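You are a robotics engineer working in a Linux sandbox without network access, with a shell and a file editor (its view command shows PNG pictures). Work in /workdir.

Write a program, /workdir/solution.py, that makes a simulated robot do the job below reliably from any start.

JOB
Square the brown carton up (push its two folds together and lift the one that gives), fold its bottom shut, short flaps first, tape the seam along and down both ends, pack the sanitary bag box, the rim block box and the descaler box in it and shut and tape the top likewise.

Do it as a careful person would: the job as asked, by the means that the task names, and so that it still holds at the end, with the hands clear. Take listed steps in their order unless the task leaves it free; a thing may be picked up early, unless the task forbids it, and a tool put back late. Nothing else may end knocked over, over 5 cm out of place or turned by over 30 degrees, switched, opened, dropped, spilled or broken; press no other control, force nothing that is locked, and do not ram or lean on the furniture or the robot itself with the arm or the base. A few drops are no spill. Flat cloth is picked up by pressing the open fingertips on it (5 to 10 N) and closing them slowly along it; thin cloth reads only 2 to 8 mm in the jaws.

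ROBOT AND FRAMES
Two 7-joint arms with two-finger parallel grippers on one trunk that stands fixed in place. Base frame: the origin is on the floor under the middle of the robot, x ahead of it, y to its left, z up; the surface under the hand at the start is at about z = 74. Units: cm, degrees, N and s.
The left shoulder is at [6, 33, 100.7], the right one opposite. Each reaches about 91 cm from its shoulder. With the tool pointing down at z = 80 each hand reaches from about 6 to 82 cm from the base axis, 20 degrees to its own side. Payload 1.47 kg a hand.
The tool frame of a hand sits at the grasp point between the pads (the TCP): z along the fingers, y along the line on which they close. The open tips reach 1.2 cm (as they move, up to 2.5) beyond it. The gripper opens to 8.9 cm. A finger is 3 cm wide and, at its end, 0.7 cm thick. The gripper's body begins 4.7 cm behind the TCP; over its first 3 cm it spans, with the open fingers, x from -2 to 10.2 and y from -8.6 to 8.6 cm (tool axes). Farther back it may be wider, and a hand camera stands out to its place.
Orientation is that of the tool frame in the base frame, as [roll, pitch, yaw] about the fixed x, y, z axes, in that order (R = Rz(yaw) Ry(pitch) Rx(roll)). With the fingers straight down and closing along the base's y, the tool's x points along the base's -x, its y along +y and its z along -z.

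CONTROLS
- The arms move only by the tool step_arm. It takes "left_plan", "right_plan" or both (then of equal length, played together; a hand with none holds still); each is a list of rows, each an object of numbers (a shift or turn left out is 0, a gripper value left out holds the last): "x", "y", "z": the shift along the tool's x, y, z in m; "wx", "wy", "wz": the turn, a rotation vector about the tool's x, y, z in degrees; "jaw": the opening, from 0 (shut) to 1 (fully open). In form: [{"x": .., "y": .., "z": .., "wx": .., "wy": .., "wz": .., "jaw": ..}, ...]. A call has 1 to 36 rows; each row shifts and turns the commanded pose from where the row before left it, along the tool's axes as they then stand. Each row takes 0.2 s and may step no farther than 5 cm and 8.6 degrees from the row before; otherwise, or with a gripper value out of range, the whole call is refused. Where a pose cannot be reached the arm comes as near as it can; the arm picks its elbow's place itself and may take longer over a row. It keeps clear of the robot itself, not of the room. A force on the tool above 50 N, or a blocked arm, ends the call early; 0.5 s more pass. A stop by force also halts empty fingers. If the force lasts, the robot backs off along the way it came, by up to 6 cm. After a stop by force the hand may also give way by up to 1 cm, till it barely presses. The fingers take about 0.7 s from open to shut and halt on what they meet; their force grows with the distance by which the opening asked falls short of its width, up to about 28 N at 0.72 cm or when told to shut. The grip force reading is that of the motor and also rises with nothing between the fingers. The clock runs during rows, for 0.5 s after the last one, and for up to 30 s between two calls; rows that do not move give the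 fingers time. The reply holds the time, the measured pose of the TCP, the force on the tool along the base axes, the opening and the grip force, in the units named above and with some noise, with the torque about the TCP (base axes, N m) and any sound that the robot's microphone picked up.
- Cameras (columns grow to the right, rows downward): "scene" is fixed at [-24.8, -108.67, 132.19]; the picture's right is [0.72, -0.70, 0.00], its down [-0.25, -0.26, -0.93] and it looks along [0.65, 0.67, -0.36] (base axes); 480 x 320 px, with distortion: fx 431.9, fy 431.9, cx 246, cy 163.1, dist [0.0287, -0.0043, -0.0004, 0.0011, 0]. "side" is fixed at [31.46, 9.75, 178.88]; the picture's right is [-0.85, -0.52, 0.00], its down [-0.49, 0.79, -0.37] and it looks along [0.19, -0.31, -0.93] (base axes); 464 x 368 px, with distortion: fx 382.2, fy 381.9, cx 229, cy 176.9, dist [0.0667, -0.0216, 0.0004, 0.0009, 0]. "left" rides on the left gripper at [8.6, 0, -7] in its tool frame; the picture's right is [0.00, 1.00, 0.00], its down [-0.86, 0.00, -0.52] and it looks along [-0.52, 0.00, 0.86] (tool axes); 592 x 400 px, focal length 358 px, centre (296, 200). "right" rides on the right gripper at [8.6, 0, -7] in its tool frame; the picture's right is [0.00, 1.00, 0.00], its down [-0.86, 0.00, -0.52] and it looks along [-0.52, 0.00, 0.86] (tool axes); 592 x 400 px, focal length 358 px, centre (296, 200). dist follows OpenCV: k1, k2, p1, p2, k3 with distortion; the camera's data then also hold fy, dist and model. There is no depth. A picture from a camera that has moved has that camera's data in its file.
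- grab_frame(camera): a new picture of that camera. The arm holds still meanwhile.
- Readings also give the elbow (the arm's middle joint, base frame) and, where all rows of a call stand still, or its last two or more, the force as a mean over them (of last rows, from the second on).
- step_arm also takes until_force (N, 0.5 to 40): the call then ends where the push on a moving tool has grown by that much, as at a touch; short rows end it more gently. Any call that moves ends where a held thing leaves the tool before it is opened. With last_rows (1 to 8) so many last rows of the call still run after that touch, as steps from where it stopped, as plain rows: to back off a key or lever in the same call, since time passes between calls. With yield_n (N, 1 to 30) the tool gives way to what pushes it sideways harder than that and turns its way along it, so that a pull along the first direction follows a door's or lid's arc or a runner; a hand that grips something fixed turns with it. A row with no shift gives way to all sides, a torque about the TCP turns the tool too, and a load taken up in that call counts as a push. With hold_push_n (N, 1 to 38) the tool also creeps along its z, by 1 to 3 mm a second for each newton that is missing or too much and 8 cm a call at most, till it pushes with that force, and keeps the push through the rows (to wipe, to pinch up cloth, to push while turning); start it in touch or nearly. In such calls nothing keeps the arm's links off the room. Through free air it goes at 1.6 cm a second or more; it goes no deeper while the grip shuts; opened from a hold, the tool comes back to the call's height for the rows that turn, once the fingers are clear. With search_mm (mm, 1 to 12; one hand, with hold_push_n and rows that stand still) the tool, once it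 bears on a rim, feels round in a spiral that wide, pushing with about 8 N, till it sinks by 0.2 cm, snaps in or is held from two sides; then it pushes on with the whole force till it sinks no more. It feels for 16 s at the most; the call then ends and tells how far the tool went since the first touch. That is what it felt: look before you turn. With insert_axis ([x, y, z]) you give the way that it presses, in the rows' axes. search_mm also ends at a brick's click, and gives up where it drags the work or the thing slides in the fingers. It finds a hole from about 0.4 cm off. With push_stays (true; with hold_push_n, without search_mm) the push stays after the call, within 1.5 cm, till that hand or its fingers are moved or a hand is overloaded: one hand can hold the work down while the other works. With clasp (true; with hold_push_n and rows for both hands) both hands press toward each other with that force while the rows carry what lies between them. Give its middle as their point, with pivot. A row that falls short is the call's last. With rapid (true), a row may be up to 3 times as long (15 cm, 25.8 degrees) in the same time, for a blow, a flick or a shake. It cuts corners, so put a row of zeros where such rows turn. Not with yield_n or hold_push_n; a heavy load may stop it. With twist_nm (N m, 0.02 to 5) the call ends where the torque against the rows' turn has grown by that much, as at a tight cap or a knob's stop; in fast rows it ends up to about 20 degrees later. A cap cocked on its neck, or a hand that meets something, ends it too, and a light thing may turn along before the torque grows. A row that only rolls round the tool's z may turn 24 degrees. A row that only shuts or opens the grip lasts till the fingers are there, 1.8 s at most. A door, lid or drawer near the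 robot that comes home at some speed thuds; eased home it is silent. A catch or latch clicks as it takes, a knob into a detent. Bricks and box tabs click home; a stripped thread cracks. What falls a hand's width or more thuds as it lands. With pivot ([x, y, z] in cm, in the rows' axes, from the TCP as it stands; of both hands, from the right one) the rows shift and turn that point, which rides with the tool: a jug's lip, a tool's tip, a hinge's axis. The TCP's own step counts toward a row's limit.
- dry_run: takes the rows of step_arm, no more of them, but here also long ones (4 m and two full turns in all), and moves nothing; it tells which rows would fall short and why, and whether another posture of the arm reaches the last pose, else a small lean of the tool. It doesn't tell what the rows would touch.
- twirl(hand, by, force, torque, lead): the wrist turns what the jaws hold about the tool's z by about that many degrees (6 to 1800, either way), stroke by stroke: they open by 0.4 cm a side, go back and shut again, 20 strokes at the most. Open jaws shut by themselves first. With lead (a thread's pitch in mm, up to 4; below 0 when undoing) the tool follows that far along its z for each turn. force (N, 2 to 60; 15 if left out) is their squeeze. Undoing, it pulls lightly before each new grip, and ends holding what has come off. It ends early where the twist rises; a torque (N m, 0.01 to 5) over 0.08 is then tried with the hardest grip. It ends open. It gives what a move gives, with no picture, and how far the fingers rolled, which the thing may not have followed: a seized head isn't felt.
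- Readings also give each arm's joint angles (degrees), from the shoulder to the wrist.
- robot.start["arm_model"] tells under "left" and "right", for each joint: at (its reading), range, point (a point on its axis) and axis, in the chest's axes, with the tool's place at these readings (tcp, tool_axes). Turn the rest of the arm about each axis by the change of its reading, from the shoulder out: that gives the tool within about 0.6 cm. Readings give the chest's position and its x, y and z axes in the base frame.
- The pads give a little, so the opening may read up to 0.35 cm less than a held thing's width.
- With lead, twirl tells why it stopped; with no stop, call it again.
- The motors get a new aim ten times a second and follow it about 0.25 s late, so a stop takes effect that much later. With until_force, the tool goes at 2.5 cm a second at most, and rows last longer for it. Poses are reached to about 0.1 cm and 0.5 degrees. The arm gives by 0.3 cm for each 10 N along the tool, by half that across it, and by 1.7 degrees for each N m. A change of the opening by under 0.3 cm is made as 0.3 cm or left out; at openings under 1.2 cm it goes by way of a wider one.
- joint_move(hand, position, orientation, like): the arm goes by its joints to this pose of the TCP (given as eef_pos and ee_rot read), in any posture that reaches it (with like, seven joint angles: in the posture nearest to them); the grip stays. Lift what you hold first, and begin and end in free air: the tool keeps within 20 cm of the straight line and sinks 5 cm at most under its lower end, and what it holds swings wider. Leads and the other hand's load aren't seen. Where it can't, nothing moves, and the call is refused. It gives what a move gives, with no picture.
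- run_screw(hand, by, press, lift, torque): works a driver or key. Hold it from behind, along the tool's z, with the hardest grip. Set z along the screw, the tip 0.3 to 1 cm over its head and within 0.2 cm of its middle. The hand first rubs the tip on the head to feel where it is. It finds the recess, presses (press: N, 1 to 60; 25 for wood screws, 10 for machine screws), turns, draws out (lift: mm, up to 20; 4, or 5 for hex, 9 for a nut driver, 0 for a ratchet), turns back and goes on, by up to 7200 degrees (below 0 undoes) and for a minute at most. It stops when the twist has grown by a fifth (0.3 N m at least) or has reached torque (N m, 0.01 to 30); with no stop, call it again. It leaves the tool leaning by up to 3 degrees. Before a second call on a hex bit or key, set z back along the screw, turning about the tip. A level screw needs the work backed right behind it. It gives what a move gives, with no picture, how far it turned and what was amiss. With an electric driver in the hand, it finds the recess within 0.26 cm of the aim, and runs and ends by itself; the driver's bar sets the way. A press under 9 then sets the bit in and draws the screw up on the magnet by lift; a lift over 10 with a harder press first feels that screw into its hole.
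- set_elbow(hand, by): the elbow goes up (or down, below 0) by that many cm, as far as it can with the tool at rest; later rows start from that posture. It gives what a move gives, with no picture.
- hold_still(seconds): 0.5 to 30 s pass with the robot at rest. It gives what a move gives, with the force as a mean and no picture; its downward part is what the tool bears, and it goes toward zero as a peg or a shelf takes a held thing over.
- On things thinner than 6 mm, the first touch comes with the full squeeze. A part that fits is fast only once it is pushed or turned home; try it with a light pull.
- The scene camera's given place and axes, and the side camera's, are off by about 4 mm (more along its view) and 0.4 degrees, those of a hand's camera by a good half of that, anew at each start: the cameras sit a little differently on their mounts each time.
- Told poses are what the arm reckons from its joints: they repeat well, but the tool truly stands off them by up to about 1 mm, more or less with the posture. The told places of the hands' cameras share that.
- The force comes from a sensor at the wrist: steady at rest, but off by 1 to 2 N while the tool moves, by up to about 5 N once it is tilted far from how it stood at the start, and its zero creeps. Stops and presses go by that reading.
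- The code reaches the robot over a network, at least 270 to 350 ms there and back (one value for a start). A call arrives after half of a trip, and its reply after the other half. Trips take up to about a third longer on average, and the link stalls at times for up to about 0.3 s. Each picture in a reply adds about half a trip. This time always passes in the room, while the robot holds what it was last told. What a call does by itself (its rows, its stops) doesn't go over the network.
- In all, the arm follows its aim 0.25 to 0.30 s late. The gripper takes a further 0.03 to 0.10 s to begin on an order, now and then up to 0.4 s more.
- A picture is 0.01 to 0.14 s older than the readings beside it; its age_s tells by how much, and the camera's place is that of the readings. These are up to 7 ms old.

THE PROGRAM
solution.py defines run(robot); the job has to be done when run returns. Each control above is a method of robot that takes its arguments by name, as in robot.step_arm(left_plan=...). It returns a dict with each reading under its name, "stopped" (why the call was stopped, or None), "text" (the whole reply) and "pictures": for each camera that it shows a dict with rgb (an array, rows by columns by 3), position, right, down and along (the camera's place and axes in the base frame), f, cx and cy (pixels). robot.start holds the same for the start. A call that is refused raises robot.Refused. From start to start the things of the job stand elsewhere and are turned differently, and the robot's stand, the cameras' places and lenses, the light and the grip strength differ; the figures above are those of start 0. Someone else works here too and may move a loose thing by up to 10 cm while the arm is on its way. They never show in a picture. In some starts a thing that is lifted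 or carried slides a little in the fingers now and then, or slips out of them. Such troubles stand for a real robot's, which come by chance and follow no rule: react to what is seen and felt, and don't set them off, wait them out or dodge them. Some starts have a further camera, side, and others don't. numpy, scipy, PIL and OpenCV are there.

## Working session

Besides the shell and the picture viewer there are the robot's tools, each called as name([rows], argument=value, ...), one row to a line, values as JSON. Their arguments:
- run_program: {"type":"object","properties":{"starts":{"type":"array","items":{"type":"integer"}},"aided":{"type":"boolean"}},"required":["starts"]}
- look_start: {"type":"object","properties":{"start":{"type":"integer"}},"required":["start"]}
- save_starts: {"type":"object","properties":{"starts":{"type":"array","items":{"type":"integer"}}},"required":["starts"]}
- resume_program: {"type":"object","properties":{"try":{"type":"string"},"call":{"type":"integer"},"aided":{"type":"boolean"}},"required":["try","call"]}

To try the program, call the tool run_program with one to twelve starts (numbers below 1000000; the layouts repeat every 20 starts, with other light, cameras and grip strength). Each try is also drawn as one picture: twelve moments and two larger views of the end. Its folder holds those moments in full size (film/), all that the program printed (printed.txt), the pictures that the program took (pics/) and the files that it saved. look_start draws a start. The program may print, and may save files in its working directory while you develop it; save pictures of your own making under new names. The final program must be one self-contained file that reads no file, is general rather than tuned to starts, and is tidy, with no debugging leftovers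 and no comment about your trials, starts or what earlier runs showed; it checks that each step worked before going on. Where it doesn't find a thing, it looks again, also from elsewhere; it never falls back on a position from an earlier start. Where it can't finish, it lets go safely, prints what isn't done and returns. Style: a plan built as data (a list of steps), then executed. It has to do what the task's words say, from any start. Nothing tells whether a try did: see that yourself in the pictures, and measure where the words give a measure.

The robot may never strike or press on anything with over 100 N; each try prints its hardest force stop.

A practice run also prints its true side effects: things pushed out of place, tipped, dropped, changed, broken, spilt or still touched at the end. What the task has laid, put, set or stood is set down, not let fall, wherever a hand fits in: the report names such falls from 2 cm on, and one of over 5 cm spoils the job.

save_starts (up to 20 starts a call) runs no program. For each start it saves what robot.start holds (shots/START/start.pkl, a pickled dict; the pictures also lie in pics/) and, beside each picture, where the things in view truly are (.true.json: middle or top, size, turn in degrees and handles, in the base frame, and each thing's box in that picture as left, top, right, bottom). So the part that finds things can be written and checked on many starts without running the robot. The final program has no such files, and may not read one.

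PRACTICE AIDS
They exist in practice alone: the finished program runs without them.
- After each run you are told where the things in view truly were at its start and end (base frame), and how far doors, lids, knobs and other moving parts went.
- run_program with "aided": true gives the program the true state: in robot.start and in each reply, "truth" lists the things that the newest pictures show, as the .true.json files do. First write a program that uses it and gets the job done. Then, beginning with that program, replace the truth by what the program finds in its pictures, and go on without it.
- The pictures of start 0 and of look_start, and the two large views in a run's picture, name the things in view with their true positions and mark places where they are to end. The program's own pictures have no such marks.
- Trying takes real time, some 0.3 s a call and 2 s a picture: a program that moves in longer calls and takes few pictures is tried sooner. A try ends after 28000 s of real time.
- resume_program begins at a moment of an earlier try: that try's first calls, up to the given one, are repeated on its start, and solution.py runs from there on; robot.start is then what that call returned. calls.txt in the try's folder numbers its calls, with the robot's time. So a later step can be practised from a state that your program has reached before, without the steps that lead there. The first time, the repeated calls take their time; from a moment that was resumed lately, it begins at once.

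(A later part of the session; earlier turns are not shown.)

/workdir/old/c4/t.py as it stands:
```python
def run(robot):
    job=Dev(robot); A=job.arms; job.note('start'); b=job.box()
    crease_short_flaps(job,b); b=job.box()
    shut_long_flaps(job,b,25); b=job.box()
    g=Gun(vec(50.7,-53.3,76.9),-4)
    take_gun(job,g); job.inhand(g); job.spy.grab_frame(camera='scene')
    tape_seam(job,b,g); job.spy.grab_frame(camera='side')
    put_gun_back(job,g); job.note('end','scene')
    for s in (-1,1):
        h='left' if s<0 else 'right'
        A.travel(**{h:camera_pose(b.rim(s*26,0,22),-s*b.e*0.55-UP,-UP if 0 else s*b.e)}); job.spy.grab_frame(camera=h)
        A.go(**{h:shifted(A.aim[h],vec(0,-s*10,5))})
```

```bash
cd /workdir; sed -n 1,420p steps.py
```

```text
# ---------------------------------------------------------------- the job

class Job:
    """The robot, and where the things were last seen."""

    def __init__(self, robot):
        self.arms = Arms(robot, robot.start['arm_model'])
        self.eyes = Eyes(robot, self.arms)
        self.box = self.gun = self.gun_place = self.best_spot = self.spot = None
        # While the hands have something: the grasp of the tape gun, the pose at which a small box was taken,
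        # and how far apart hands that clasp the carton are free of it.
        self.gun_grasp = self.taken_at = self.clasp = None
        self.goods, self.lifted = {}, set()

    def see_carton(self, expected=None, hands=HANDS):
        """Looks where and how the carton is."""
        expected = expected or self.box
        stances = ['upright'] if expected and expected.stance == 'upright' else ['flat', 'lying', 'standing']
        point = expected.middle if expected else vec(45, -20, TABLE)
        self.box = self.eyes.seek('carton', lambda views: spot_carton(views, expected, stances), point, hands)
        self.saw()  #D
        return self.box

    def watch_carton(self):
        """Looks with the right hand alone whether the carton has been moved."""
        before = self.box
        now = self.see_carton(hands=['right'])
        if np.linalg.norm(now.middle - before.middle) < 0.7 and abs(wrap(now.yaw - before.yaw)) < 3:
            self.box = before
        return self.box

    def see_good(self, name):
        point = self.goods[name].middle if name in self.goods else vec(46, 10, TABLE)
        self.goods[name] = self.eyes.seek(name, lambda views: spot_good(views, name), point, ['left'])
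        return self.goods[name]

    def see_gun(self):
        point = self.gun.middle if self.gun else vec(48, -50, TABLE)
        self.gun = self.eyes.seek('tape gun', spot_gun, point, ['right'], 0)
        return self.gun

    def let_go(self, hands):
        """Sets down what those hands carry, frees them and lifts them clear."""
        arms, carried = self.arms, set(self.arms.laden)
        arms.laden.clear()
        arms.wait()
        arms.aim.update({h: arms.pose(h) for h in hands})
        grasp, taken_at, clasp = self.gun_grasp, self.taken_at, self.clasp
        self.gun_grasp = self.taken_at = self.clasp = None
        if grasp and arms.opening('right') > 1.2:
            arms.go(step=1.5, right=raised(arms.aim['right'], 28))
            lay_gun_down(self, grasp)
        elif taken_at and arms.reply['left_grasp_force'] > 3:
            arms.go(step=3, left=[raised(pose, 26) for pose in (arms.aim['left'], taken_at)])
            arms.go(touch=4, left=taken_at)
        elif clasp:
            left, right = (arms.aim[h][0] for h in HANDS)
            arms.go(touch=3, **{h: shifted(arms.aim[h], -max(0, min(left[2], right[2]) - TABLE - 8) * UP) for h in HANDS})
            apart = heading(bearing(left - right)) * max(0, clasp - np.linalg.norm(left - right)) / 2
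            arms.go(step=1, left=shifted(arms.aim['left'], apart), right=shifted(arms.aim['right'], -apart))
        elif carried and not grasp and not taken_at:
            arms.go(touch=3, **{h: shifted(arms.aim[h], -5 * UP) for h in carried})
        holding = [h for h in hands if arms.opening(h) > 0.1]
        if holding:
            arms.grip(**{h: np.clip((arms.opening(h) + 0.8) / 8.9, 0.3, 1) for h in holding})
        back = {h: shifted(arms.aim[h], -3 * arms.aim[h][1][:, 2] if h in holding else 3 * UP)
                for h in hands if arms.aim[h][0][2] < TABLE + 33}
        if back:
            with contextlib.suppress(OutOfReach):
                arms.go(step=2, **{h: [pose, raised(pose, 36)] for h, pose in back.items()})


def check(condition, trouble):
    if not condition:
        raise Trouble(trouble)


def survey(job):
    """Finds the things, and from views with the hands turned three ways, how the cameras sit."""
    eyes = job.eyes
    places = {'left': vec(50, 6, TABLE), 'right': vec(50, -46, TABLE)}
    outward = {'left': heading(90), 'right': heading(270)}
    turned = eyes.look_from(**{h: camera_pose(places[h] + 48 * UP, -UP, outward[h]) for h in HANDS})
    ahead = eyes.look_from(**{h: aimed(places[h] + vec(5, 0, 55), places[h] + vec(-3, 2, 0)) for h in HANDS})
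    job.goods = {name: spot_good([turned[0], ahead[0]], name) or job.see_good(name) for name in GOODS}
    job.gun = spot_gun([turned[1], ahead[1]]) or job.see_gun()
    flat = spot_carton(turned + ahead, None, ['flat']) or job.see_carton()
    marks = {'left': np.mean([good.middle for good in job.goods.values()], 0), 'right': job.gun.point(HUB)}
    near = eyes.look_from(**{h: (at_height(marks[h] + 2 * outward[h], 23), axes(-UP, outward[h]), 1) for h in HANDS})
    left = eyes.calibrate('left', [turned[0], ahead[0], near[0]], list(job.goods.values()))
    right = eyes.calibrate('right', [turned[1], ahead[1], near[1]], [job.gun])
    job.goods = {name: good.refit(left, 0.5) for name, good in job.goods.items()}
    job.gun, job.box = job.gun.refit(right, 0.5), flat.refit(left + right, 0.5)
    job.gun_place = lying_gun(job.gun.middle, job.gun.yaw)
    job.best_spot = np.clip(job.box.middle[0] + 3.5, WORK_SPOT[0] - 2.5, WORK_SPOT[0]), WORK_SPOT[1]
    job.saw(left + right, True)  #D


# ---------------------------------------------------------------- squaring up

def room_around(job, places, length, width):
    """How far the goods and the tape gun are from a rectangle of that size at each of the places (x, y, yaw)."""
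    bodies = [body for thing in (*job.goods.values(), job.gun) for part in thing.bodies().values() for body in part]
    points = np.vstack([np.linspace(body, np.roll(body, k, 0), 7).reshape(-1, 3) for body in bodies for k in (2, 4)])
    points = np.vstack([points, job.gun.point(ROLLER + 1.5 * CIRCLE)])
    dx, dy, (c, s) = points[:, 0] - places[:, :1], points[:, 1] - places[:, 1:2], cos_sin(places[:, 2:])
    return np.maximum(np.abs(c * dx + s * dy) - length / 2, np.abs(c * dy - s * dx) - width / 2).min(1)


def place_grid(*values):
    return np.column_stack([axis.ravel() for axis in np.meshgrid(*values)])


def flat_place(job):
    """A place close by, within easy reach, at which the hands fit in at both folds."""
    start = vec(*job.box.middle[:2], job.box.yaw % 360)
    places = place_grid(start[0] + np.arange(-6, 3.1), start[1] + np.arange(-8, 8.1, 0.5), np.arange(258, 279, 5.0))
    room = np.minimum(room_around(job, places, 41.6, 27.2), room_around(job, places, 50, 9))
    on_way = np.min([room_around(job, start + k * (places - start), 41.6, 27.2) for k in (0.25, 0.5, 0.75)], 0)
    cost = 10 * np.maximum(0, 2 - room) + 30 * np.maximum(0, 0.8 - on_way) + np.abs(places - (*job.best_spot, 268)) @ (0.5, 0.15, 0.1)
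    return places[cost.argmin()]


def free_place(job, yaws, length, width):
    """The place nearest to the work spot at which a rectangle of that size is clear of the other things."""
    places = place_grid(np.arange(40, 47.1, 0.5), np.arange(-32, -9.9, 0.5), [0])
    room = np.min([room_around(job, places + (0, 0, yaw), length, width) for yaw in yaws], 0)
    cost = 10 * np.maximum(0, 2 - room) + np.abs(places[:, :2] - job.best_spot) @ (2, 1)
    return at_height(places[cost.argmin()], 0)


def make_room(job):
    """Slides the flat carton under both hands' fingertips to where there is room at its folds."""
    def hands(x, y, yaw, height):
        return [side_hand(vec(x, y, TABLE + height) + s * 11 * heading(yaw), s * heading(yaw + 30 * s), 0) for s in (-1, 1)]

    if job.box.stance != 'flat':
        return
    arms, start, end = job.arms, (*job.box.middle[:2], job.box.yaw % 360), flat_place(job)
    print('drag', vec(*start), end, room_around(job, end[None], 41.6, 27.2), room_around(job, end[None], 50, 9))  #D
    if np.abs(end - start) @ (1, 1, 0.3) > 1.5:
        arms.travel(**dict(zip(HANDS, hands(*start, 14))))
        arms.go(**both([hands(*start, 2.5)]))
        arms.go(step=0.5, **both([hands(*start, 0.55)]))
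        job.note('pressed')  #D
        arms.go(step=1.0, swing=3, **both([hands(*k, 0.55) for k in between([start, end], 6)]))
        arms.go(step=2.0, **both([hands(*end, 8)]))
    flat = job.see_carton(flat_carton(*end))
    check(flat.stance == 'flat' and np.abs(vec(*flat.middle[:2], flat.yaw % 360) - end) @ (1, 1, 0.3) < 3,
          'the flat carton did not come to its place')


def push_folds(job):
    """Pushes the folds together, lifts the left one, and lets the opened carton down on its front wall."""
    if job.box.stance != 'flat':
        return
    arms, e = job.arms, job.box.e
    apex = at_height(job.box.middle, 0) + (LONG - SHORT) / 2 * e

    def hands(front, right, squeeze, lean, lift=0.0, below=2.6):
        """The fingertips below the folds, when the front and the right wall rise at those angles."""
        (cf, sf), (cr, sr) = cos_sin(front), cos_sin(right)
        skin = BOARD * max(sf, sr) - squeeze
        return (side_hand(apex - (24 * cf + skin) * e + max(0.2 + lift, 24 * sf - below) * UP, -e, lean),
                side_hand(apex + (17 * cr + skin) * e + max(0.2, 17 * sr - below) * UP, e, lean))

    arms.travel(**dict(zip(HANDS, [shifted(pose, 14 * UP, 0.55) for pose in hands(0, 0, -1, 0)])))
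    arms.go(**both([[shifted(pose, 6 * UP) for pose in hands(0, 0, -1, 0)]]))
    check(not arms.go(touch=8, **both([hands(0, 0, -1, 0)])), 'a hand met something beside a fold')
    job.clasp = 46
    arms.go(step=0.5, **both([hands(0, 0, 0.5, 0)]))
    job.note('touch')  #D
    arms.go(step=0.4, **both([hands(0, 0, 0.6, 0, 2), hands(0, 0, 1.6, 0, 2)]))
    job.note('crack')  #D
    opening = [(5, 0, 1.5, 0, 2, 0.5), (11, 8, 1.0, 0, 2, 0.6), (20, 20, 0.45, 5, 2, 0.8), (32, 37, 0.3, 13, 2, 1.4),
               (48, 60, 0.2, 16, 2, 2.6)]
    laying = [(48, 60, 0.2, 16), (32, 58, 0.2, 14), (16, 54, 0.2, 10), (5, 50, 0, 5), (0, 42, -0.5, 3), (0, 25, -1, 3)]
    arms.go(**both([hands(*k) for k in between(opening, 8)]))
    job.note('open')  #D
    arms.wait(3)
    arms.go(**both([hands(*k) for k in between(laying, 7)]))
    job.clasp = None
    arms.go(**{h: shifted(arms.aim[h], 20 * UP) for h in HANDS})
    box = job.see_carton(Carton('lying', *(apex - 6 * e)[:2], job.box.yaw, 45))
    check(box.stance != 'flat' and box.angle > 25, 'the carton did not open')


def stand_up(job):
    """Takes the lying carton by the upper flap that faces the robot and stands it on its far end."""
    def hand(pitch, point, jaw):
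        c, s = cos_sin(wrap(box.yaw - 232))
        return point, axes(c * turn(e, -pitch) @ -box.near + s * e, e), jaw

    arms, box, e = job.arms, job.box, job.box.e
    if box.stance != 'lying':
        return
    foot = free_place(job, [box.yaw], LONG + SHORT * cos_sin(box.angle)[0], SHORT) - 3 * heading(0)
    edge = box.point(0, 1, REACH - 0.6)
    # The nearer the carton lies to the right shoulder, the farther left it is taken, to keep the hand's camera clear.
    grasp = hand(12, edge - np.clip(23.5 - edge[1] - box.middle[0], 3.5, 7.5) * e, 0.7)
    way, stages = [], (0, 0.15, 0.5, 0.75, 1)
    for k in np.linspace(0, 1, 16)[1:]:
        height = np.interp(k, stages, (box.middle[2] - TABLE, 11, 15.5, 16.5, 15.5))
        centre = at_height(box.middle + (foot - box.middle) * k, height) - np.interp(k, stages, (0, 2, 0.5, 0, 0)) * box.near
        way.append(hand(12 + 93 * k, centre + turn(e, -90 * k) @ (grasp[0] - box.middle), 0))
    before = shifted(grasp, -6.5 * grasp[1][:, 2], 0.7)
    aside = shifted(before, min(0, grasp[0][1] + 19) * e, 0.7)
    arms.swing('left', shifted(aside, 14 * UP), [aside, before, grasp, *way])
    arms.go(left=[shifted(aside, 2 * UP, 0.7), before])
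    arms.go(step=1.5, left=grasp)
    arms.grip(left=0)
    job.note('pinched')  #D
    check(arms.opening('left') > 0.15, 'the fingers missed the flap')
    arms.laden.add('left')
    arms.go(step=2.5, swing=5, left=way)
    job.note('turned')  #D
    arms.go(step=0.6, swing=4, left=hand(92, way[-1][0] - 1.7 * UP, 0))
    arms.laden.clear()
    arms.grip(left=0.6)
    arms.go(left=shifted(arms.aim['left'], 6 * UP - 4 * arms.aim['left'][1][:, 2]))
    box = job.see_carton(Carton('standing', *(foot + 1.5 * (e + box.near))[:2], box.yaw, box.angle + 10))
    check(box.stance == 'standing', 'the carton does not stand')


def square_up(job):
    """Holds the standing carton by its short flaps, works its creases past square and sets it down square."""
    def hands(x, y, yaw, angle, height, jaw=None):
        frame = axes(-UP, heading(yaw + angle))
        return [(vec(x, y, TABLE + height) + s * LONG / 2 * heading(yaw), frame, jaw) for s in (-1, 1)]

    arms, box = job.arms, job.box
    job.spot = free_place(job, SEAM_YAW + np.arange(0, 31, 10), LONG + 1, SHORT + 2)
    start = (*box.middle[:2], box.yaw % 360, box.angle)
    end = (*job.spot[:2], SEAM_YAW)
    past = 135 if box.angle < 90 else 55
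    arms.travel(**dict(zip(HANDS, hands(*start, 33, 0.6))))
    check(not arms.go(touch=6, **both([hands(*start, 25.4)])), 'a hand met something at a short flap')
    arms.grip(left=0, right=0)
    job.note('pinch')  #D
    check(min(map(arms.opening, HANDS)) > 0.15, 'the fingers missed a short flap')
    arms.laden.update(HANDS)
    keys = [(*start, 25.4), (*start, 26.4), (*start[:3], past, 26.4)]
    arms.go(swing=5, **both([hands(*k) for k in between(keys, 12)]))
    arms.wait(1)
    job.note('over')  #D
    arms.go(swing=5, **both([hands(*k) for k in between([keys[-1], (*start[:3], 90, 26.4), (*end, 90, 26.4)], 7)]))
    arms.go(step=0.5, **both([hands(*end, 90, 25.35)]))
    arms.laden.clear()
    arms.grip(left=0.5, right=0.5)
    arms.go(**both([hands(*end, 90, 33)]))
    box = job.see_carton(Carton('standing', *end))
    check(box.stance == 'standing' and abs(box.angle - 90) < 6, 'the carton is not square')


# ---------------------------------------------------------------- shutting and taping

def on_flap(hinge, out, angle, radius):
    """A point on a flap's outer face, when it is folded in by that angle."""
    c, s = cos_sin(angle)
    return hinge + radius * (c * UP - s * out) + 0.2 * (c * out + s * UP)


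def fold_hand(hinge, out, angle, lean=15):
    """A shut hand, nearly upright, that holds a flap at that angle."""
    if angle <= 90 - lean:
        return side_hand(on_flap(hinge, out, angle, 7.3), out, lean, jaw=0)
    pose = side_hand(on_flap(hinge, out, angle, 4.3), out, lean, jaw=0)
    return shifted(pose, -3 * pose[1][:, 0], 0)


def seam_hand(box, along, across, height):
    """The left hand, reaching in low from the robot's side to press on the shut flaps."""
    return low_hand(box.rim(along, across, height), box.near, 66)


def fold_short_flaps(job):
    """Folds both short flaps in past level, so that they stay nearly shut."""
    def hands(angle, lift=0.0):
        return [shifted(fold_hand(box.rim(s * LONG / 2, 0, -BOARD), s * box.e, angle), lift * UP, 0) for s in (-1, 1)]

    arms, box = job.arms, job.box
    if max(box.flaps[::2]) > 20:
        return
    start = min(0, *box.flaps[1::2]) - 20
    arms.travel(**dict(zip(HANDS, hands(start, 7))))
    arms.go(step=2, **both([hands(a) for a in np.linspace(start, 122, 21)]))
    job.note('creased')  #D
    arms.wait(6)
    arms.go(step=2, **both([hands(a) for a in np.linspace(122, 66, 9)] + [hands(60, 10)]))
    box = job.see_carton(box.folded(box.flaps[0], 65, box.flaps[2], 65))
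    check(min(box.flaps[1::2]) > 35, 'a short flap stands up')


def fold_long_flaps(job):
    """The right hand keeps both short flaps down till the left has turned the near long flap over them.
    Then it folds the far one, and the left hand takes over both at the seam."""
    arms, box = job.arms, job.box
    e, near = box.e, box.near
    near_rest, far_rest = max(box.flaps[0], 0.6 * box.flaps[0]), box.flaps[2]

    def keeper(height, back=0.0):
        return low_hand(box.rim(-5.3 + back, -2.8, height), e, 66)

    def pincher(angle, back=0.0, jaw=None):
        up = turn(e, -angle) @ UP
        return box.rim(-11.6 - back, SHORT / 2, 0) + 6.8 * up, axes(e, up), jaw

    def far_hand(angle, lift=0.0):
        return shifted(fold_hand(box.rim(-5, -SHORT / 2, 0), -near, angle), lift * UP, 0)

    def near_hand(angle, lift=0.0):
        return low_hand(on_flap(box.rim(6, SHORT / 2, 0), near, angle, 7.5) + lift * UP, near, 66)

    creased = min(near_rest, far_rest) > 35
    if not creased:
        arms.swing('left', shifted(pincher(near_rest, 8), 14 * UP), [pincher(a) for a in np.linspace(near_rest, 60, 6)])
        arms.travel(left=shifted(pincher(near_rest, 6), 5 * UP, 0.6), right=keeper(14))
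        job.q()  #D
        arms.go(step=2, left=[pincher(near_rest, 5), pincher(near_rest)], right=keeper(3.5 if near_rest < 45 else 14))
        arms.grip(left=0)
        check(arms.opening('left') > 0.15, 'the fingers missed the near flap')
        if near_rest < 45:
            arms.go(step=0.8, right=keeper(-1.8))
            job.note('kept')  #D
            arms.go(swing=5, left=[pincher(a) for a in np.linspace(near_rest, 45, 10)])
            job.note('45')  #D
            arms.go(step=1.5, right=[keeper(2, 1), keeper(4, 4), keeper(8, 7), keeper(14, 9)])
        arms.go(swing=5, left=[pincher(a) for a in np.linspace(max(45, near_rest), 60, 4)])
    start = min(far_rest, 60) - 20
    arms.travel(right=far_hand(start, 4.5))
    angles = [*np.linspace(start, 45, 10), *np.linspace(50, 90, 6)]
    arms.go(step=1.8, right=[far_hand(a) for a in angles] + [far_hand(90, -0.8)])
    job.note('far 90')  #D
    if not creased:
        arms.grip(left=0.3)
        arms.go(step=2, left=[pincher(55, 4), shifted(pincher(50, 7), 8 * UP)])
    arms.swing('left', low_hand(box.rim(-16, 20, 20), near, 0))
    arms.swing('left', near_hand(10, 12))
    arms.go(left=near_hand(10, 4))
    job.q()  #D
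    arms.go(step=1.5, left=[near_hand(a) for a in np.linspace(10, 85, 10)])
    arms.go(step=0.8, left=[seam_hand(box, *k) for k in ((8, 0.2, 0.6), (8, -0.8, 0.6), (8, -0.8, -1.1))])
    job.note('held')  #D
    arms.go(step=2, right=far_hand(90, 12))


def hold_flaps(job):
    """Makes sure that the left hand presses the long flaps shut, and looks just where their seam is."""
    arms, box = job.arms, job.box
    if arms.force('left')[2] < 10:
        arms.go(step=0.8, left=[seam_hand(box, 8, -0.8, height) for height in (0.6, -1.1)])
    above = job.eyes.look_from(right=aimed(at_height(box.rim(0, -3, 0), 54), box.rim(0, -3, 0)))
    shut = box.folded(90, 90, 90, 90)
    check(min(job.see_carton(shut, ['right']).flaps[::2]) > 75, 'a long flap stands up')
    job.box = shut.refit(above)
    job.saw(above)  #D


def close_in(job, hand, thing, pose_over, spot, lifts, onward):
    """Comes down over a thing by stages and looks at each, in case it has been moved."""
    arms = job.arms
    for _ in range(3):
        arms.swing(hand, pose_over(thing, lifts[0]), [pose_over(thing, lift) for lift in (0, 23)] + onward)
        for lift in lifts:
            arms.go(**{hand: pose_over(thing, lift)})
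            before, thing = thing, spot([job.eyes.look(hand)])
            check(thing, 'a thing is no longer where it was')
            if np.linalg.norm(thing.middle - before.middle) > 1.5 or abs(wrap(thing.yaw - before.yaw, 180)) > 12:
                break
        else:
            return thing
        arms.go(**{hand: shifted(arms.aim[hand], (lifts[0] - lift) * UP)})
    raise Trouble('a thing does not stay in its place')


def over_gun(gun, grasp, lift, jaw=None):
    return shifted(gun.hand_at(grasp), lift * UP, jaw)


def swing_gun_round(job):
    """Lifts the tape gun by its handle's end till it hangs from the fingers, turns it, and lets it down in its place."""
    def over(gun, lift, jaw=0.6):
        frame = axes(-UP, heading(gun.yaw + 180 * (gun.shape is GUN_BACK)))
        return gun.point(GUN_END) + (0.7 + lift) * UP, frame, jaw

    def laying(slope, lean, lift=0.0):
        c, s = cos_sin(slope)
        frame = turn(home.frame[:, 1], -lean) @ axes(-UP, home.e)
        return home.point(GUN_END) + length * (s * UP + (1 - c) * home.e) + lift * UP - 0.7 * frame[:, 2], frame, None

    arms, home, length = job.arms, job.gun_place, 27.5
    gun = close_in(job, 'right', job.gun, over, spot_gun, (14,), [])
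    job.saw_thing('red tape gun', gun); job.q()  #D
    arms.go(step=2.5, right=over(gun, 7))
    check(not arms.go(touch=6, right=over(gun, 0)), 'the fingers met something at the tape gun')
    arms.grip(right=0)
    check(1.5 < arms.opening('right') < 2.8, 'the fingers missed the handle')
    arms.laden.add('right')
    rising = [length * (s * UP + (1 - c) / 2 * gun.e) for c, s in map(cos_sin, range(10, 91, 10))]
    arms.go(step=2, right=[shifted(over(gun, 0), by) for by in (*rising, rising[-1] + 4 * UP)])
    job.hang('up')  #D
    arms.travel(right=laying(60, 0, 8))
    job.hang('turned')  #D
    arms.go(step=2, swing=4, right=laying(70, 35, 5))
    job.hang('leant')  #D
    arms.go(step=1.2, swing=4, right=[laying(slope, 10 + slope * 25 / 70, 0.8) for slope in range(70, 0, -10)])
    job.hang('low')  #D
    arms.go(touch=4, right=laying(0, 10))
    job.hang('down')  #D
    arms.laden.clear()
    arms.grip(right=0.5)
    arms.go(step=2.5, right=laying(0, 10, 15))


def ready_gun(job):
    """Finds the tape gun, and lays it the right way again if it has come to lie otherwise."""
    def awry(gun):
        return gun.shape is GUN_BACK or abs(wrap(gun.yaw - job.gun_place.yaw)) > 35
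```

```bash
cd /workdir; sed -n 420,811p steps.py; cat dev.py t.py
```

```text
        return gun.shape is GUN_BACK or abs(wrap(gun.yaw - job.gun_place.yaw)) > 35

    if awry(job.see_gun()):
        swing_gun_round(job)
        check(not awry(job.see_gun()), 'the tape gun does not lie the right way')
    job.saw_thing('red tape gun', job.gun)  #D


def lift_gun(job, onward):
    arms = job.arms
    gun = job.gun = close_in(job, 'right', job.gun, lambda gun, lift: over_gun(gun, GUN_GRASP, lift, 0.55),
                             spot_gun, (17,), onward)
    job.saw_thing('red tape gun', gun)  #D
    check(gun.shape is GUN, 'the tape gun lies upside down')
    arms.go(step=2.5, right=over_gun(gun, GUN_GRASP, 5))
    check(not arms.go(touch=6, right=gun.hand_at(GUN_GRASP)), 'the fingers met something at the tape gun')
    arms.grip(right=0)
    check(1.5 < arms.opening('right') < 2.8, 'the fingers missed the handle')
    job.gun_grasp = GUN_GRASP
    arms.laden.add('right')
    arms.go(step=1.5, right=over_gun(gun, GUN_GRASP, 5))
    arms.go(step=3, right=over_gun(gun, GUN_GRASP, 24))


def take_gun(job):
    """Takes the tape gun by its handle, and looks how it sits in the hand."""
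    ready = rolling(job, GUN_GRASP, -2, 6, 25, -4)
    lift_gun(job, [ready, rolling(job, GUN_GRASP, -15, -6, 6)])
    job.arms.go(step=3, swing=5, right=ready)
    grasp = job.eyes.in_hand('right', job.gun, GUN_GRASP)
    job.inhand(grasp)  #D
    check(grasp, 'the tape gun does not sit right in the hand')
    job.gun_grasp = grasp


def rolling(job, grasp, along, height, tilt, across=0.0):
    """The hand's pose with the roller there over the carton, and the handle tilted from upright along the seam."""
    side = -job.box.near
    ahead = turn(side, tilt) @ -UP
    frame = np.column_stack([ahead, np.cross(side, ahead), side])
    return job.gun.placed(job.box.rim(along, across, height) - frame @ ROLLER, frame).hand_at(grasp)


class Roller:
    """Leads the tape gun's roller through keys (along, height, tilt), set off by what it has felt of the carton."""

    def __init__(self, job):
        self.job, self.arms = job, job.arms
        self.offset, self.key, self.idle = np.zeros(3), None, None

    def move(self, *keys, step=0.7):
        self.key = keys[-1]
        self.arms.go(step=step, swing=4, right=[rolling(self.job, self.job.gun_grasp, *key + self.offset) for key in keys])
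        self.job.roller(self.key, self.offset)  #D

    def bear(self, outward, force, stiffness):
        """Moves in or out, so as to press on the face with that force."""
        felt = (self.arms.force('right') - self.idle) @ np.array([self.job.box.e, UP]).T @ outward
        self.offset[:2] += np.clip((felt - force) / stiffness, -0.8, 0.8) * vec(*outward)
        check(np.abs(self.offset).max() < 1.5, 'the roller does not bear on the carton')
        self.move(self.key)

    def cut(self, *keys):
        """Tilts the blade in till the tape snaps."""
        for key in keys:
            self.move(key)
            if 'snap' in self.arms.sounds:
                return

    def leave(self):
        along, height, tilt = (self.key + self.offset).tolist()
        along, self.offset = along + 3.5 * np.sign(along) * (height < 0), np.zeros(3)
        self.move((along, height + 0.3, tilt), (along, 3.5, max(tilt, 25)), step=1.5)


def tape_seam(job):
    """Rolls the tape up the far end, along the seam and down the near end, and cuts it there."""
    arms, box, roller = job.arms, job.box, Roller(job)
    far, near = -4.35, -3.7
    try:
        roller.move((-15, 3, 25), (-17, 0, 18), (-15.5, far, 6), step=2.5)
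        roller.idle = arms.force('right')
        job.q(); job.f0 = arms.force('right')  #D
        roller.move((-13.6, far, 6), (-12, far, 6))
        roller.bear((-1, 0), 7.5, 4.5)
        roller.move((-12, -2, 8), (-12, -0.4, 8))
        roller.move((-13.2, 1, 13), (-13, 2.3, 18), (-11.6, 2.3, 18), (-11.6, 0.9, 18))
        roller.bear((0, 1), 10, 17)
        for along in (-6.5, -1):
            roller.move((along, 0.9, 15))
            roller.bear((0, 1), 10, 18)
        arms.go(step=1.2, left=[seam_hand(box, *k) for k in ((8, -0.6, 1.6), (4, 5.5, 1.6), (4, 5.5, -1.1))])
        for key, stiffness in (((4, 0.85, 24), 15), ((8, 0.65, 36), 10), ((11.8, 0.4, 45), 8)):
            roller.move(key)
            roller.bear((0, 1), 9, stiffness)
        roller.move((13.2, 0.7, 52), (14.2, 0.4, 58), (14, -0.6, 60), (12.2, -0.6, 60))
        roller.bear((1, 0), 8, 8)
        roller.move((12.2, near, 60))
        roller.cut((12.2, near, 50), (12.4, near, 42), (12.7, near, 36), (13, near, 31))
    finally:
        roller.leave()
    arms.go(step=2, left=seam_hand(box, 4, 9, 7))


def lay_gun_down(job, grasp):
    arms, gun = job.arms, job.gun_place
    grasp = job.eyes.in_hand('right', gun, grasp) or grasp
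    job.inhand(grasp)  #D
    arms.go(step=3, swing=5, right=over_gun(gun, grasp, 20))
    arms.go(step=3, right=over_gun(gun, grasp, 3))
    arms.go(step=0.5, right=gun.hand_at(grasp))
    job.note('gun down')  #D
    arms.laden.discard('right')
    job.gun, job.gun_grasp = gun, None
    arms.grip(right=0.5)
    arms.go(step=2, right=over_gun(gun, grasp, 20))


def put_gun_back(job):
    """Lays the tape gun where it was found, and fetches it there if it lies elsewhere."""
    if job.gun_grasp:
        lay_gun_down(job, job.gun_grasp)
    for again in (True, False):
        ready_gun(job)
        if np.linalg.norm(job.gun.middle - job.gun_place.middle) < 3 and abs(wrap(job.gun.yaw - job.gun_place.yaw)) < 18:
            return
        check(again, 'the tape gun does not lie in its place')
        lift_gun(job, [])
        lay_gun_down(job, job.gun_grasp)


def look_at_ends(job, height, hands=HANDS):
    """Pictures of the carton's end walls, around that height over the table."""
    box = job.box
    places = {'left': box.rim(-30, 1, 0), 'right': box.rim(31, -14, 0)}
    return job.eyes.look_from(**{h: aimed(at_height(places[h], height + 29), at_height(box.middle, height)) for h in hands})


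def tape_contrast(views, points, across):
    """How much the colour at those points differs from that of the card to both sides of them."""
    on, beside = (np.array([p + side * t * across for p in points for side in (-1, 1)]) for t in (1, 4.5))
    return max(np.linalg.norm(view.colour(on) - view.colour(beside)) for view in views)


def check_seam(job):
    """Looks whether the flaps stay shut, and whether the tape's colour shows along the seam and down both ends."""
    ends = look_at_ends(job, job.box.rim(0, 0, -7)[2] - TABLE)
    box = job.see_carton(job.box.folded(90, 90, 90, 90))
    check(min(box.flaps[::2]) > 78, 'the flaps do not stay shut')
    job.dump('ends', ends, box)  #D
    stretches = [(ends + job.eyes.views, [box.rim(s + ds, 0, 0.2) for ds in (-1, 0, 1)]) for s in range(-10, 11, 4)]
    stretches += [([view], [box.rim(s * 12.35, 0, -z) for z in (1.5, 2.5, 3.5)]) for view, s in zip(ends, (-1, 1))]
    print('  tape', [round(float(tape_contrast(*stretch, box.near)), 2) for stretch in stretches])  #D
    check(min(tape_contrast(*stretch, box.near) for stretch in stretches) > 0.08,
          'the tape does not run all along the seam and down both ends')


# ---------------------------------------------------------------- turning over and packing

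def rolled_by(job):
    """How far the carton is rolled from having its taped end up. Its outline does not tell, but the tape's end does."""
    box, views = job.box, look_at_ends(job, 7, ['left'])
    middle, contrasts = at_height(box.rim(-12.35, 0, 0), 9.3), {}
    for spin in (0, 90, 180, 270):
        up = turn(box.e, spin) @ UP
        contrasts[spin] = tape_contrast(views, [middle + r * up for r in (6, 7, 8)], np.cross(box.e, up))
    print('  rolled', {k: round(float(v), 2) for k, v in contrasts.items()}); job.dump('roll', views, box)  #D
    return max(contrasts, key=contrasts.get)


def roll_over(job):
    """Clasps the carton by its end walls and rolls it over, rocking on the fingertips as it goes."""
    def hands(x, y, height, yaw, spin, lean, gap=-0.7, jaw=0.5):
        e, (c, s) = heading(yaw), cos_sin(lean)
        up = turn(e, spin) @ UP
        poses = []
        for out in (-e, e):
            frame = axes(-c * up - s * out, c * out - s * up)
            touch = vec(x, y, TABLE + height) + (LONG / 2 + BOARD / 2 + gap) * out + (0.5 if lean <= 90 else -2.5) * up
            poses.append((touch - frame @ vec(-1.5 if lean <= 90 else 1.5, 0, tip_length(jaw)), frame, jaw))
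        return poses

    def clearing(spin):
        c, s = cos_sin(spin)
        return max((REACH * c if c > 0 else -(HALF_WALL + 0.3) * c) + (SHORT / 2 + 0.2) * s + 1.5, 6 + 8.7 * s)

    arms, box, level = job.arms, job.box, 260
    x, y, start, spot, rest = *box.middle[:2], box.yaw % 360, job.spot[:2], HALF_WALL + 0.3
    arms.travel(**dict(zip(HANDS, hands(x, y, REACH + 12, start, 0, 35, 4))))
    arms.go(step=3, **both([hands(x, y, REACH, start, 0, 35, gap) for gap in (3, 0.8)]))
    job.clasp = 36
    arms.go(step=0.4, **both([hands(x, y, REACH, start, 0, 35)]))
    job.note('clasped')  #D
    lifting = [(x, y, REACH, start, 0, 35), (x, y, REACH + 1.5, start, 0, 35), (*spot, REACH + 1.5, level, 0, 50)]
    rolling_over = [(*spot, clearing(a), level, a, 50 + a * 68 / 180) for a in np.linspace(5, 180, 36)]
    lowering = [rolling_over[-1], (*spot, rest + 1.5, SEAM_YAW, 180, 126), (*spot, rest - 0.2, SEAM_YAW, 180, 126)]
    for keys, jaw in ((between(lifting, 5), 0.6), (rolling_over, 0.7), (between(lowering, 5), 0.8)):
        arms.go(step=2.5, swing=8, clasp=13, **both([hands(*k, jaw=jaw) for k in keys]))
        job.note('spin')  #D
    arms.go(step=0.4, **both([hands(*lowering[-1], 0.8, 0.9)]))
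    job.clasp = None
    arms.go(step=3, **both([hands(*spot, rest + lift, SEAM_YAW, 180, 126, 3, 0.9) for lift in (1, 18)]))
    job.see_carton(Carton('upright', *spot, SEAM_YAW))


def turn_over(job):
    """Stands the carton on its taped bottom."""
    if rolled_by(job) == 0:
        roll_over(job)
    check(rolled_by(job) == 180, 'the carton is not turned over')
    job.box = Carton('upright', *job.box.middle[:2], job.box.yaw)


def spread_long_flaps(job):
    """Bends the long flaps outward, to make room for the hand."""
    def hands(angle, lift=0.0):
        (c, s), poses = cos_sin(angle), []
        for out in (box.near, -box.near):
            inner = box.rim(0, 0, lift) + SHORT / 2 * out + 6.5 * (c * UP + s * out) + 0.3 * (s * UP - c * out)
            pose = side_hand(inner, out, 12, jaw=0)
            poses.append(shifted(pose, -3 * pose[1][:, 0], 0))
        return poses

    arms, box = job.arms, job.box
    arms.travel(**dict(zip(HANDS, hands(-12, 8))))
    job.q()  #D
    arms.go(step=1.5, **both([hands(a) for a in np.linspace(-12, 52, 9)]))
    job.note('spread')  #D
    arms.wait(2)
    arms.go(step=2, **both([hands(a) for a in (40, 25, 10)] + [hands(10, 10)]))
    box = job.see_carton(box.folded(-25, 0, -25, 0))
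    check(max(box.flaps[::2]) < -14, 'the long flaps are still in the way')


def packing_hand(tip, way, jaw=None):
    """The left hand with its fingertips at tip, leaning so that camera and wrist fit between the long walls."""
    c, s = cos_sin(14)
    frame = axes(s * way - c * UP, way)
    return tip - 2.3 * frame[:, 2], frame, jaw


def pick_up(job, name):
    """Takes a small box by its width. Where it lies close to the carton, the hand comes and goes from the side."""
    def over(good, lift, jaw=None):
        way, local = heading(wrap(good.yaw - 25, 180) + 25), job.box.local(good.middle)
        gap = (local - np.clip(local, -12.5, 12.5)) @ np.array([job.box.e, job.box.near])
        away = gap * max(0, 10 / (np.linalg.norm(gap) + 0.01) - 1)
        spot = good.middle + np.clip(away @ way, -1, 1) * way + (lift > 6) * away
        return packing_hand(at_height(spot, max(0.9, good.size[2] - 2.8) + lift), way, jaw)

    arms = job.arms
    good = close_in(job, 'left', job.see_good(name), lambda good, lift: over(good, lift, (good.size[1] + 1.8) / 8.9),
                    lambda views: spot_good(views, name), (22, 7), [packing_hand(job.box.rim(0, 0, 13), -job.box.near)])
    job.saw_thing(name, good)  #D
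    job.goods[name], pose = good, over(good, 0)
    check(not arms.go(touch=5, left=[over(good, 5), pose]), f'the fingers met something at the {name}')
    arms.grip(left=(good.size[1] - 0.45) / 8.9)
    print('  grip', arms.reply['left_grasp_force'], arms.opening('left'))  #D
    check(arms.reply['left_grasp_force'] > 4, f'the fingers missed the {name}')
    job.taken_at = pose
    job.lifted.add(name)
    arms.laden.add('left')
    arms.go(step=3, left=[over(good, lift) for lift in (5, 7, 23)])
    return good.grasp_of(pose)


def inside(box, along, height, across=0.3, jaw=None):
    """The left hand with its fingertips at that height over the carton's floor."""
    return packing_hand(at_height(box.rim(along, across, 0), FLOOR + height), -box.near, jaw)


def packed(job, name, along):
    """Looks down into the carton, and tells whether that box lies in it."""
    job.arms.travel(left=inside(job.box, along, 23, jaw=1))
    good = spot_good([job.eyes.look('left')], name, FLOOR)
    if not good or np.any(np.abs(job.box.local(good.middle)) > (LONG / 2, SHORT / 2)):
        return False
    job.saw_thing(name, good); print('  in box', job.box.local(good.middle), round(wrap(good.yaw - job.box.yaw - 90, 180)))  #D
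    job.goods[name] = good
    return True


def put_in(job, name):
    """Sets a small box down crosswise in the carton."""
    arms, entry = job.arms, GOODS[name][2]
    if name in job.lifted and packed(job, name, entry):
        return
    grasp = pick_up(job, name)
    box, good = job.watch_carton(), job.goods[name]
    _, width, height = good.size
    depth = max(0.9, height - 2.8)
    arms.travel(left=inside(box, entry, 23))
    seen = job.eyes.in_hand('left', good, grasp)
    job.inhand(seen, grasp, name)  #D
    check(seen, f'the {name} does not sit right in the hand')
    hand = inside(box, 0, 0)
    across = 0.3 + np.clip((hand[1] @ seen[1].T @ seen[0] + 2.3 * hand[1][:, 2]) @ box.near, -0.8, 0.8)
    print('  across', across)  #D
    arms.go(step=2.5, left=[inside(box, entry, lift, across) for lift in (21, depth + 11)])
    arms.go(touch=5, left=inside(box, entry, depth - 0.1, across))
    job.note('down')  #D
    check(arms.pose('left')[0][2] < inside(box, entry, depth + 1.6)[0][2], f'the {name} does not go down into the carton')
    arms.laden.clear()
    job.taken_at = None
    arms.grip(left=(width + 0.9) / 8.9)
    arms.go(step=2.5, left=[inside(box, entry, lift) for lift in (height + 1.5, 21)])
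    check(packed(job, name, entry), f'the {name} is not in the carton')


def push_aside(job, name):
    """Pushes a packed box to its end of the carton, to make room for the next."""
    arms, box, good, final = job.arms, job.box, job.goods[name], GOODS[name][3]
    sense, half = np.sign(final), good.size[1] / 2
    start, end = box.local(good.middle)[0] - sense * (half + 2.2), final - sense * (half + 0.8)
    if sense * box.local(good.middle)[0] > 6.4:
        return
    check(abs(start) < 4.5, f'the hand does not fit in beside the {name}')
    arms.go(step=2.5, left=[inside(box, start, 21, jaw=0), inside(box, start, good.size[2] + 1.5)])
    check(not arms.go(touch=5, left=inside(box, start, 1.1)), f'the fingers met something beside the {name}')
    arms.go(step=0.8, left=inside(box, end, 1.1))
    job.note('pushed')  #D
    arms.go(step=2.5, left=[inside(box, end - sense, lift) for lift in (3, 21)])
    check(packed(job, name, final / 2) and sense * box.local(job.goods[name].middle)[0] > 6.4,
          f'the {name} is still in the way')


# ---------------------------------------------------------------- the plan

# After a step has failed, its hands let go, and the work is taken up again at the earlier action
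# that it names, from the state that is then seen.
Step = namedtuple('Step', 'name action resume hands arguments', defaults=(None, HANDS, ()))
TRIES = 5


def closing(end):
    return [Step(f'fold the short {end} flaps in', fold_short_flaps),
            Step(f'fold the long {end} flaps shut', fold_long_flaps, fold_short_flaps),
            Step(f'find the tape gun for the {end}', ready_gun, hands=['right']),
            Step(f'hold the {end} flaps shut', hold_flaps, fold_short_flaps),
            Step(f'take the tape gun for the {end}', take_gun, ready_gun, ['right']),
            Step(f'tape the {end} seam', tape_seam, fold_short_flaps),
            Step(f'put the tape gun back after the {end}', put_gun_back),
            Step(f'check the {end} seam', check_seam, fold_short_flaps)]


def packing(name):
    aside = [Step(f'push the {name} aside', push_aside, put_in, arguments=[name])] if GOODS[name][3] else []
    return [Step(f'pack the {name}', put_in, arguments=[name])] + aside


PLAN = [Step('find the things', survey),
        Step('make room at the folds', make_room),
        Step('push the folds together and lift the one that gives', push_folds, make_room),
        Step('stand the carton up', stand_up, make_room),
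        Step('square the carton', square_up, make_room),
        *closing('bottom'),
        Step('turn the carton over', turn_over),
        Step('spread the long flaps', spread_long_flaps),
        *[step for name in GOODS for step in packing(name)],
        *closing('top')]


def attempt(job, what, action, *arguments):
    """Tells whether the action went through."""
    job.begin(what)  #D
    try:
        action(job, *arguments)
    except (Trouble, job.arms.robot.Refused) as trouble:
        print(f'Could not {what}: {trouble}.')
        job.failed()  #D
        return False
    job.save()  #D
    return True


def execute(job, plan):
    failures, index, freed = Counter(), 0, ()
    while index < len(plan):
        step = plan[index]
        found = not (freed and job.box) or attempt(job, 'see the carton', Job.see_carton, None, freed)
        if found and attempt(job, step.name, step.action, *step.arguments):
            index, freed = index + 1, ()
            continue
        failures[step.name] += 1
        stuck = failures[step.name] == TRIES
        freed = HANDS if stuck else step.hands
        while step.resume and plan[index].action is not step.resume:
            index -= 1
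        if not any(attempt(job, 'let go', Job.let_go, freed) for _ in range(2)) or stuck:
            print('Not done: ' + '; '.join(left.name for left in plan[index:]) + '.')
            return
    print('The carton is packed, shut and taped.')


import pickle, traceback, time
np.set_printoptions(precision=1, suppress=True, linewidth=170)
ARM_MODEL={'left': {'at': [38.24, -15.62, -1.5, 117.59, -0.4, 78.04, -143.08], 'range': [[-175.0, 175.0], [-116.0, 118.0], [-175.0, 175.0], [-3.0, 181.0], [-175.0, 175.0], [-95.0, 178.0], [-175.0, 175.0]], 'point': [[6.0, 33.0, 0.0], [6.0, 33.0, 0.0], [-0.2, 37.88, 28.22], [3.86, 34.86, 29.63], [31.98, 13.83, 30.11], [31.98, 13.83, 30.11], [38.05, 9.27, 20.4]], 'axis': [[0.0, 0.0, -1.0], [0.619, 0.7854, 0.0], [0.2115, -0.1667, -0.9631], [0.599, 0.8007, -0.0071], [-0.7825, 0.5871, 0.2075], [0.6001, 0.7999, -0.0002], [0.0004, 0.0, 1.0]], 'slides': [False, False, False, False, False, False, False], 'tcp': [38.05, 9.27, 5.42], 'tool_axes': [[-1.0, -0.0008, 0.0004], [-0.0008, 1.0, 0.0], [-0.0004, 0.0, -1.0]]}, 'right': {'at': [81.67, -28.91, -46.37, 114.3, -20.56, 86.78, -139.69], 'range': [[-175.0, 175.0], [-116.0, 118.0], [-175.0, 175.0], [-3.0, 181.0], [-175.0, 175.0], [-95.0, 178.0], [-175.0, 175.0]], 'point': [[6.0, -33.0, 0.0], [6.0, -33.0, 0.0], [3.95, -47.02, 25.65], [8.17, -44.43, 27.4], [36.31, -24.11, 32.72], [36.31, -24.11, 32.72], [42.11, -19.2, 23.02]], 'axis': [[0.0, 0.0, 1.0], [-0.9895, 0.1448, 0.0], [-0.07, -0.4784, 0.8754], [-0.591, 0.7268, 0.3499], [0.7612, 0.6461, -0.0562], [-0.6471, 0.7624, -0.0008], [0.0005, -0.0006, -1.0]], 'slides': [False, False, False, False, False, False, False], 'tcp': [42.11, -19.21, 8.04], 'tool_axes': [[-1.0, -0.0003, -0.0005], [-0.0003, 1.0, -0.0006], [0.0005, -0.0006, -1.0]]}}
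import builtins
def print(*a):
    t=' '.join(map(str,a)); open('dev.txt','a').write(t+'\n')
    if not t.startswith((' ','#','cal','drag')): builtins.print(t[:200])
class Spy:
    """robot wrapper that keeps the truth"""
    def __init__(s,robot):
        s.r=robot; s.T={}; s.start=dict(robot.start); s.start.setdefault('arm_model',ARM_MODEL); s.start.setdefault('pictures',{}); s.Refused=robot.Refused; s.keep(robot.start); s.n=0
    def keep(s,r):
        for t in r.get('truth') or []: s.T[t['name'].replace('brown carton ','')]=t
        if r.get('stopped') and 'left the tool' not in r['stopped']: print('   STOP',r['stopped'][:150])
        return r
    def __getattr__(s,k):
        f=getattr(s.r,k)
        def g(**kw):
            s.n+=1; r=s.keep(f(**kw))
            pickle.dump((s.n,k,kw,{a:b for a,b in r.items() if a not in ('pictures','truth')}),open('log.pkl','ab')); return r
        return g
class Dev(Job):
    def __init__(s,robot):
        s.spy=Spy(robot); Job.__init__(s,s.spy); s.f0=np.zeros(3); s.k=0
    def save(s):
        f=lambda v:('@',type(v).__name__,v.__dict__) if isinstance(v,(Solid,Carton)) else {k:f(x) for k,x in v.items()} if isinstance(v,dict) else v
        pickle.dump(dict(job=f({k:v for k,v in s.__dict__.items() if k not in('arms','eyes','spy')}),eyes=(s.eyes.error,s.eyes.grey),arms=(s.arms.aim,s.arms.laden),T=s.spy.T),open(f'state{s.spy.n}.pkl','wb'))
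    def load(s,run,n):
        def f(v):
            if isinstance(v,tuple) and len(v)==3 and isinstance(v[0],str) and v[0]=='@':
                o=object.__new__(globals()[v[1]]); o.__dict__.update(v[2])
                if 'red' in getattr(o,'shape',()): o.shape=GUN if 'gun' in o.shape else GUN_BACK
                return o
            return {k:f(x) for k,x in v.items()} if isinstance(v,dict) else v
        d=STATE; s.__dict__.update(f(d['job'])); s.eyes.error,s.eyes.grey=d['eyes']; s.arms.aim,s.arms.laden=d['arms']; s.spy.T={**d['T'],**s.spy.T}; s.spy.n=n+1
    def begin(s,what): print(f"## {what} call {s.spy.n} t={s.arms.reply['clock']:.0f}")
    def failed(s): s.note('trouble'); s.q(); s.spy.grab_frame(camera='side' if 'side' in s.spy.start['pictures'] else 'scene')
    def true(s):
        T=s.spy.T; k=vec(*T['back wall']['centre']); f=vec(*T['brown carton']['centre']); a=-vec(*T['back wall']['axis'])
        e=vec(*T['back wall']['pivot'])-k; e=unit(e-a*(a@e))
        return (f+k)/2,bearing(e)%360,a[2],T['left wall']['now']
    def flaps(s):
        T=s.spy.T
        return ' '.join(e[0]+':'+','.join(str(int(T[f'{w} {e} flap']['now'])) if f'{w} {e} flap' in T else '?' for w in ('front','right','back','left')) for e in ('bottom','top'))
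    def state(s):
        try: m,y,az,th=s.true(); return f"C{m} e{y:.0f} az{az:.1f} th{th:.0f} {s.flaps()}"
        except KeyError: return ''
    def note(s,tag):
        A=s.arms
        print(f"  {tag} {A.reply['clock']:.0f} L{A.force('left').round().astype(int)} R{A.force('right').round().astype(int)} w{A.opening('left'):.1f},{A.opening('right'):.1f}",s.state(),A.sounds[7:60])
    def q(s): print('   q',s.arms.joints('left').round().astype(int),s.arms.joints('right').round().astype(int))
    def dump(s,tag,views,thing):
        s.k+=1
        pickle.dump(dict(views=[dict(rgb=v.rgb,place=v.place,frame=v.frame,known=np.packbits(v.known)) for v in views],grey=s.eyes.grey,T=s.spy.T),open(f'd{s.k:02d}_{tag}.pkl','wb'))
        ims=[]
        for v in views:
            im=v.rgb[...,::-1].copy(); im[v.known==0]//=2
            for bodies in thing.bodies().values():
                cv2.drawContours(im,cv2.findContours(v.outline(bodies),cv2.RETR_LIST,cv2.CHAIN_APPROX_NONE)[0],-1,(0,255,0),1)
            ims.append(im)
        cv2.imwrite(f'o{s.k:02d}_{tag}.jpg',np.hstack(ims))
    def saw(s,views=None,all=False):
        b=s.box; s.dump(b.stance,views or s.eyes.views,b)
        try: m,y,az,th=s.true(); err=f'err{(b.middle-m)[:2].round(2)} {wrap(b.yaw-y,180):.1f}'
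        except KeyError: err=''
        print(f"  saw{s.k} {b.stance} a{b.agreement:.2f} {err}",(f'th{b.angle:.0f} {b.flaps.round().astype(int)}' if b.stance!='flat' else ''),'|',s.state())
        if all:
            for n,g in (*s.goods.items(),('red tape gun',s.gun)): s.saw_thing(n,g)
    def saw_thing(s,n,g):
        t=s.spy.T.get(n)
        print(f"  {n[:8]} {g.middle} {g.yaw:.0f} a{g.agreement:.2f}",f"err{(g.middle-t['centre']).round(2)} {wrap(g.yaw-t['yaw'],180):.1f}" if t else '')
    def roller(s,key,off=''):
        A=s.arms; box=s.box; p,R,_=A.pose('right'); g=s.gun_grasp; x=p+R@g[1].T@(ROLLER-g[0])-box.rim(0,0,0); B=np.array([box.e,box.near,UP]); f=A.force('right')-s.f0
        try: m,y,az,th=s.true(); d=f'box{(B@(m-box.middle))[:2]} {wrap(y-box.yaw,180):.0f}'
        except KeyError: d=''
        t=s.spy.T.get('red tape gun'); ga=''
        if t:
            c=vec(*t['centre']); u=unit(c-vec(*t['handles'][0])); ga=f"gun{np.degrees(np.arcsin(u@box.near)):.0f}"
        print('  ',key,off[:2],'at',B@x,'F',B@f,'Ty',round(R[:,1]@A.reply['right_ft_torque'],2),'L',A.force('left')[2],d,ga,A.sounds[7:50])
    def hang(s,tag):
        A=s.arms; p,R,_=A.pose('right'); s.spy.grab_frame(camera='side' if 'side' in s.spy.start['pictures'] else 'scene'); t=s.spy.T.get('red tape gun'); c=vec(*t['centre']); u=unit(c-vec(*t['handles'][0]))
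        print('  hang',tag,p,'F',A.force('right'),'Ty',round(R[:,1]@A.reply['right_ft_torque'],2),'w',A.opening('right'),'gun',c,'u',(u*10).round(1),t['yaw'],t['tilt'],A.joints('right').round().astype(int),A.sounds[7:40])
    def inhand(s,g,g0=GUN_GRASP,name='red tape gun'):
        h=s.eyes.held; t=s.spy.T.get(name)
        pitch=lambda g: np.degrees(np.arctan2(abs(g[1][0,2]),-g[1][2,2]))
        print(f'  inhand a{h.agreement:.2f}',(f'{g[0].round(2)} {pitch(g):.1f} nominal {g0[0].round(2)} {pitch(g0):.1f}' if g else None),f"err{(h.frame.T@(h.middle-t['centre'])).round(2)}" if t else '', (h.frame.T@(h.point(vec(-9.3,-1.75,0))-t['handles'][0])).round(2) if t and 'handles' in t else '')
def run(robot):
    job=Dev(robot); execute(job,PLAN); print('t',round(job.arms.reply['clock']),job.state())
```

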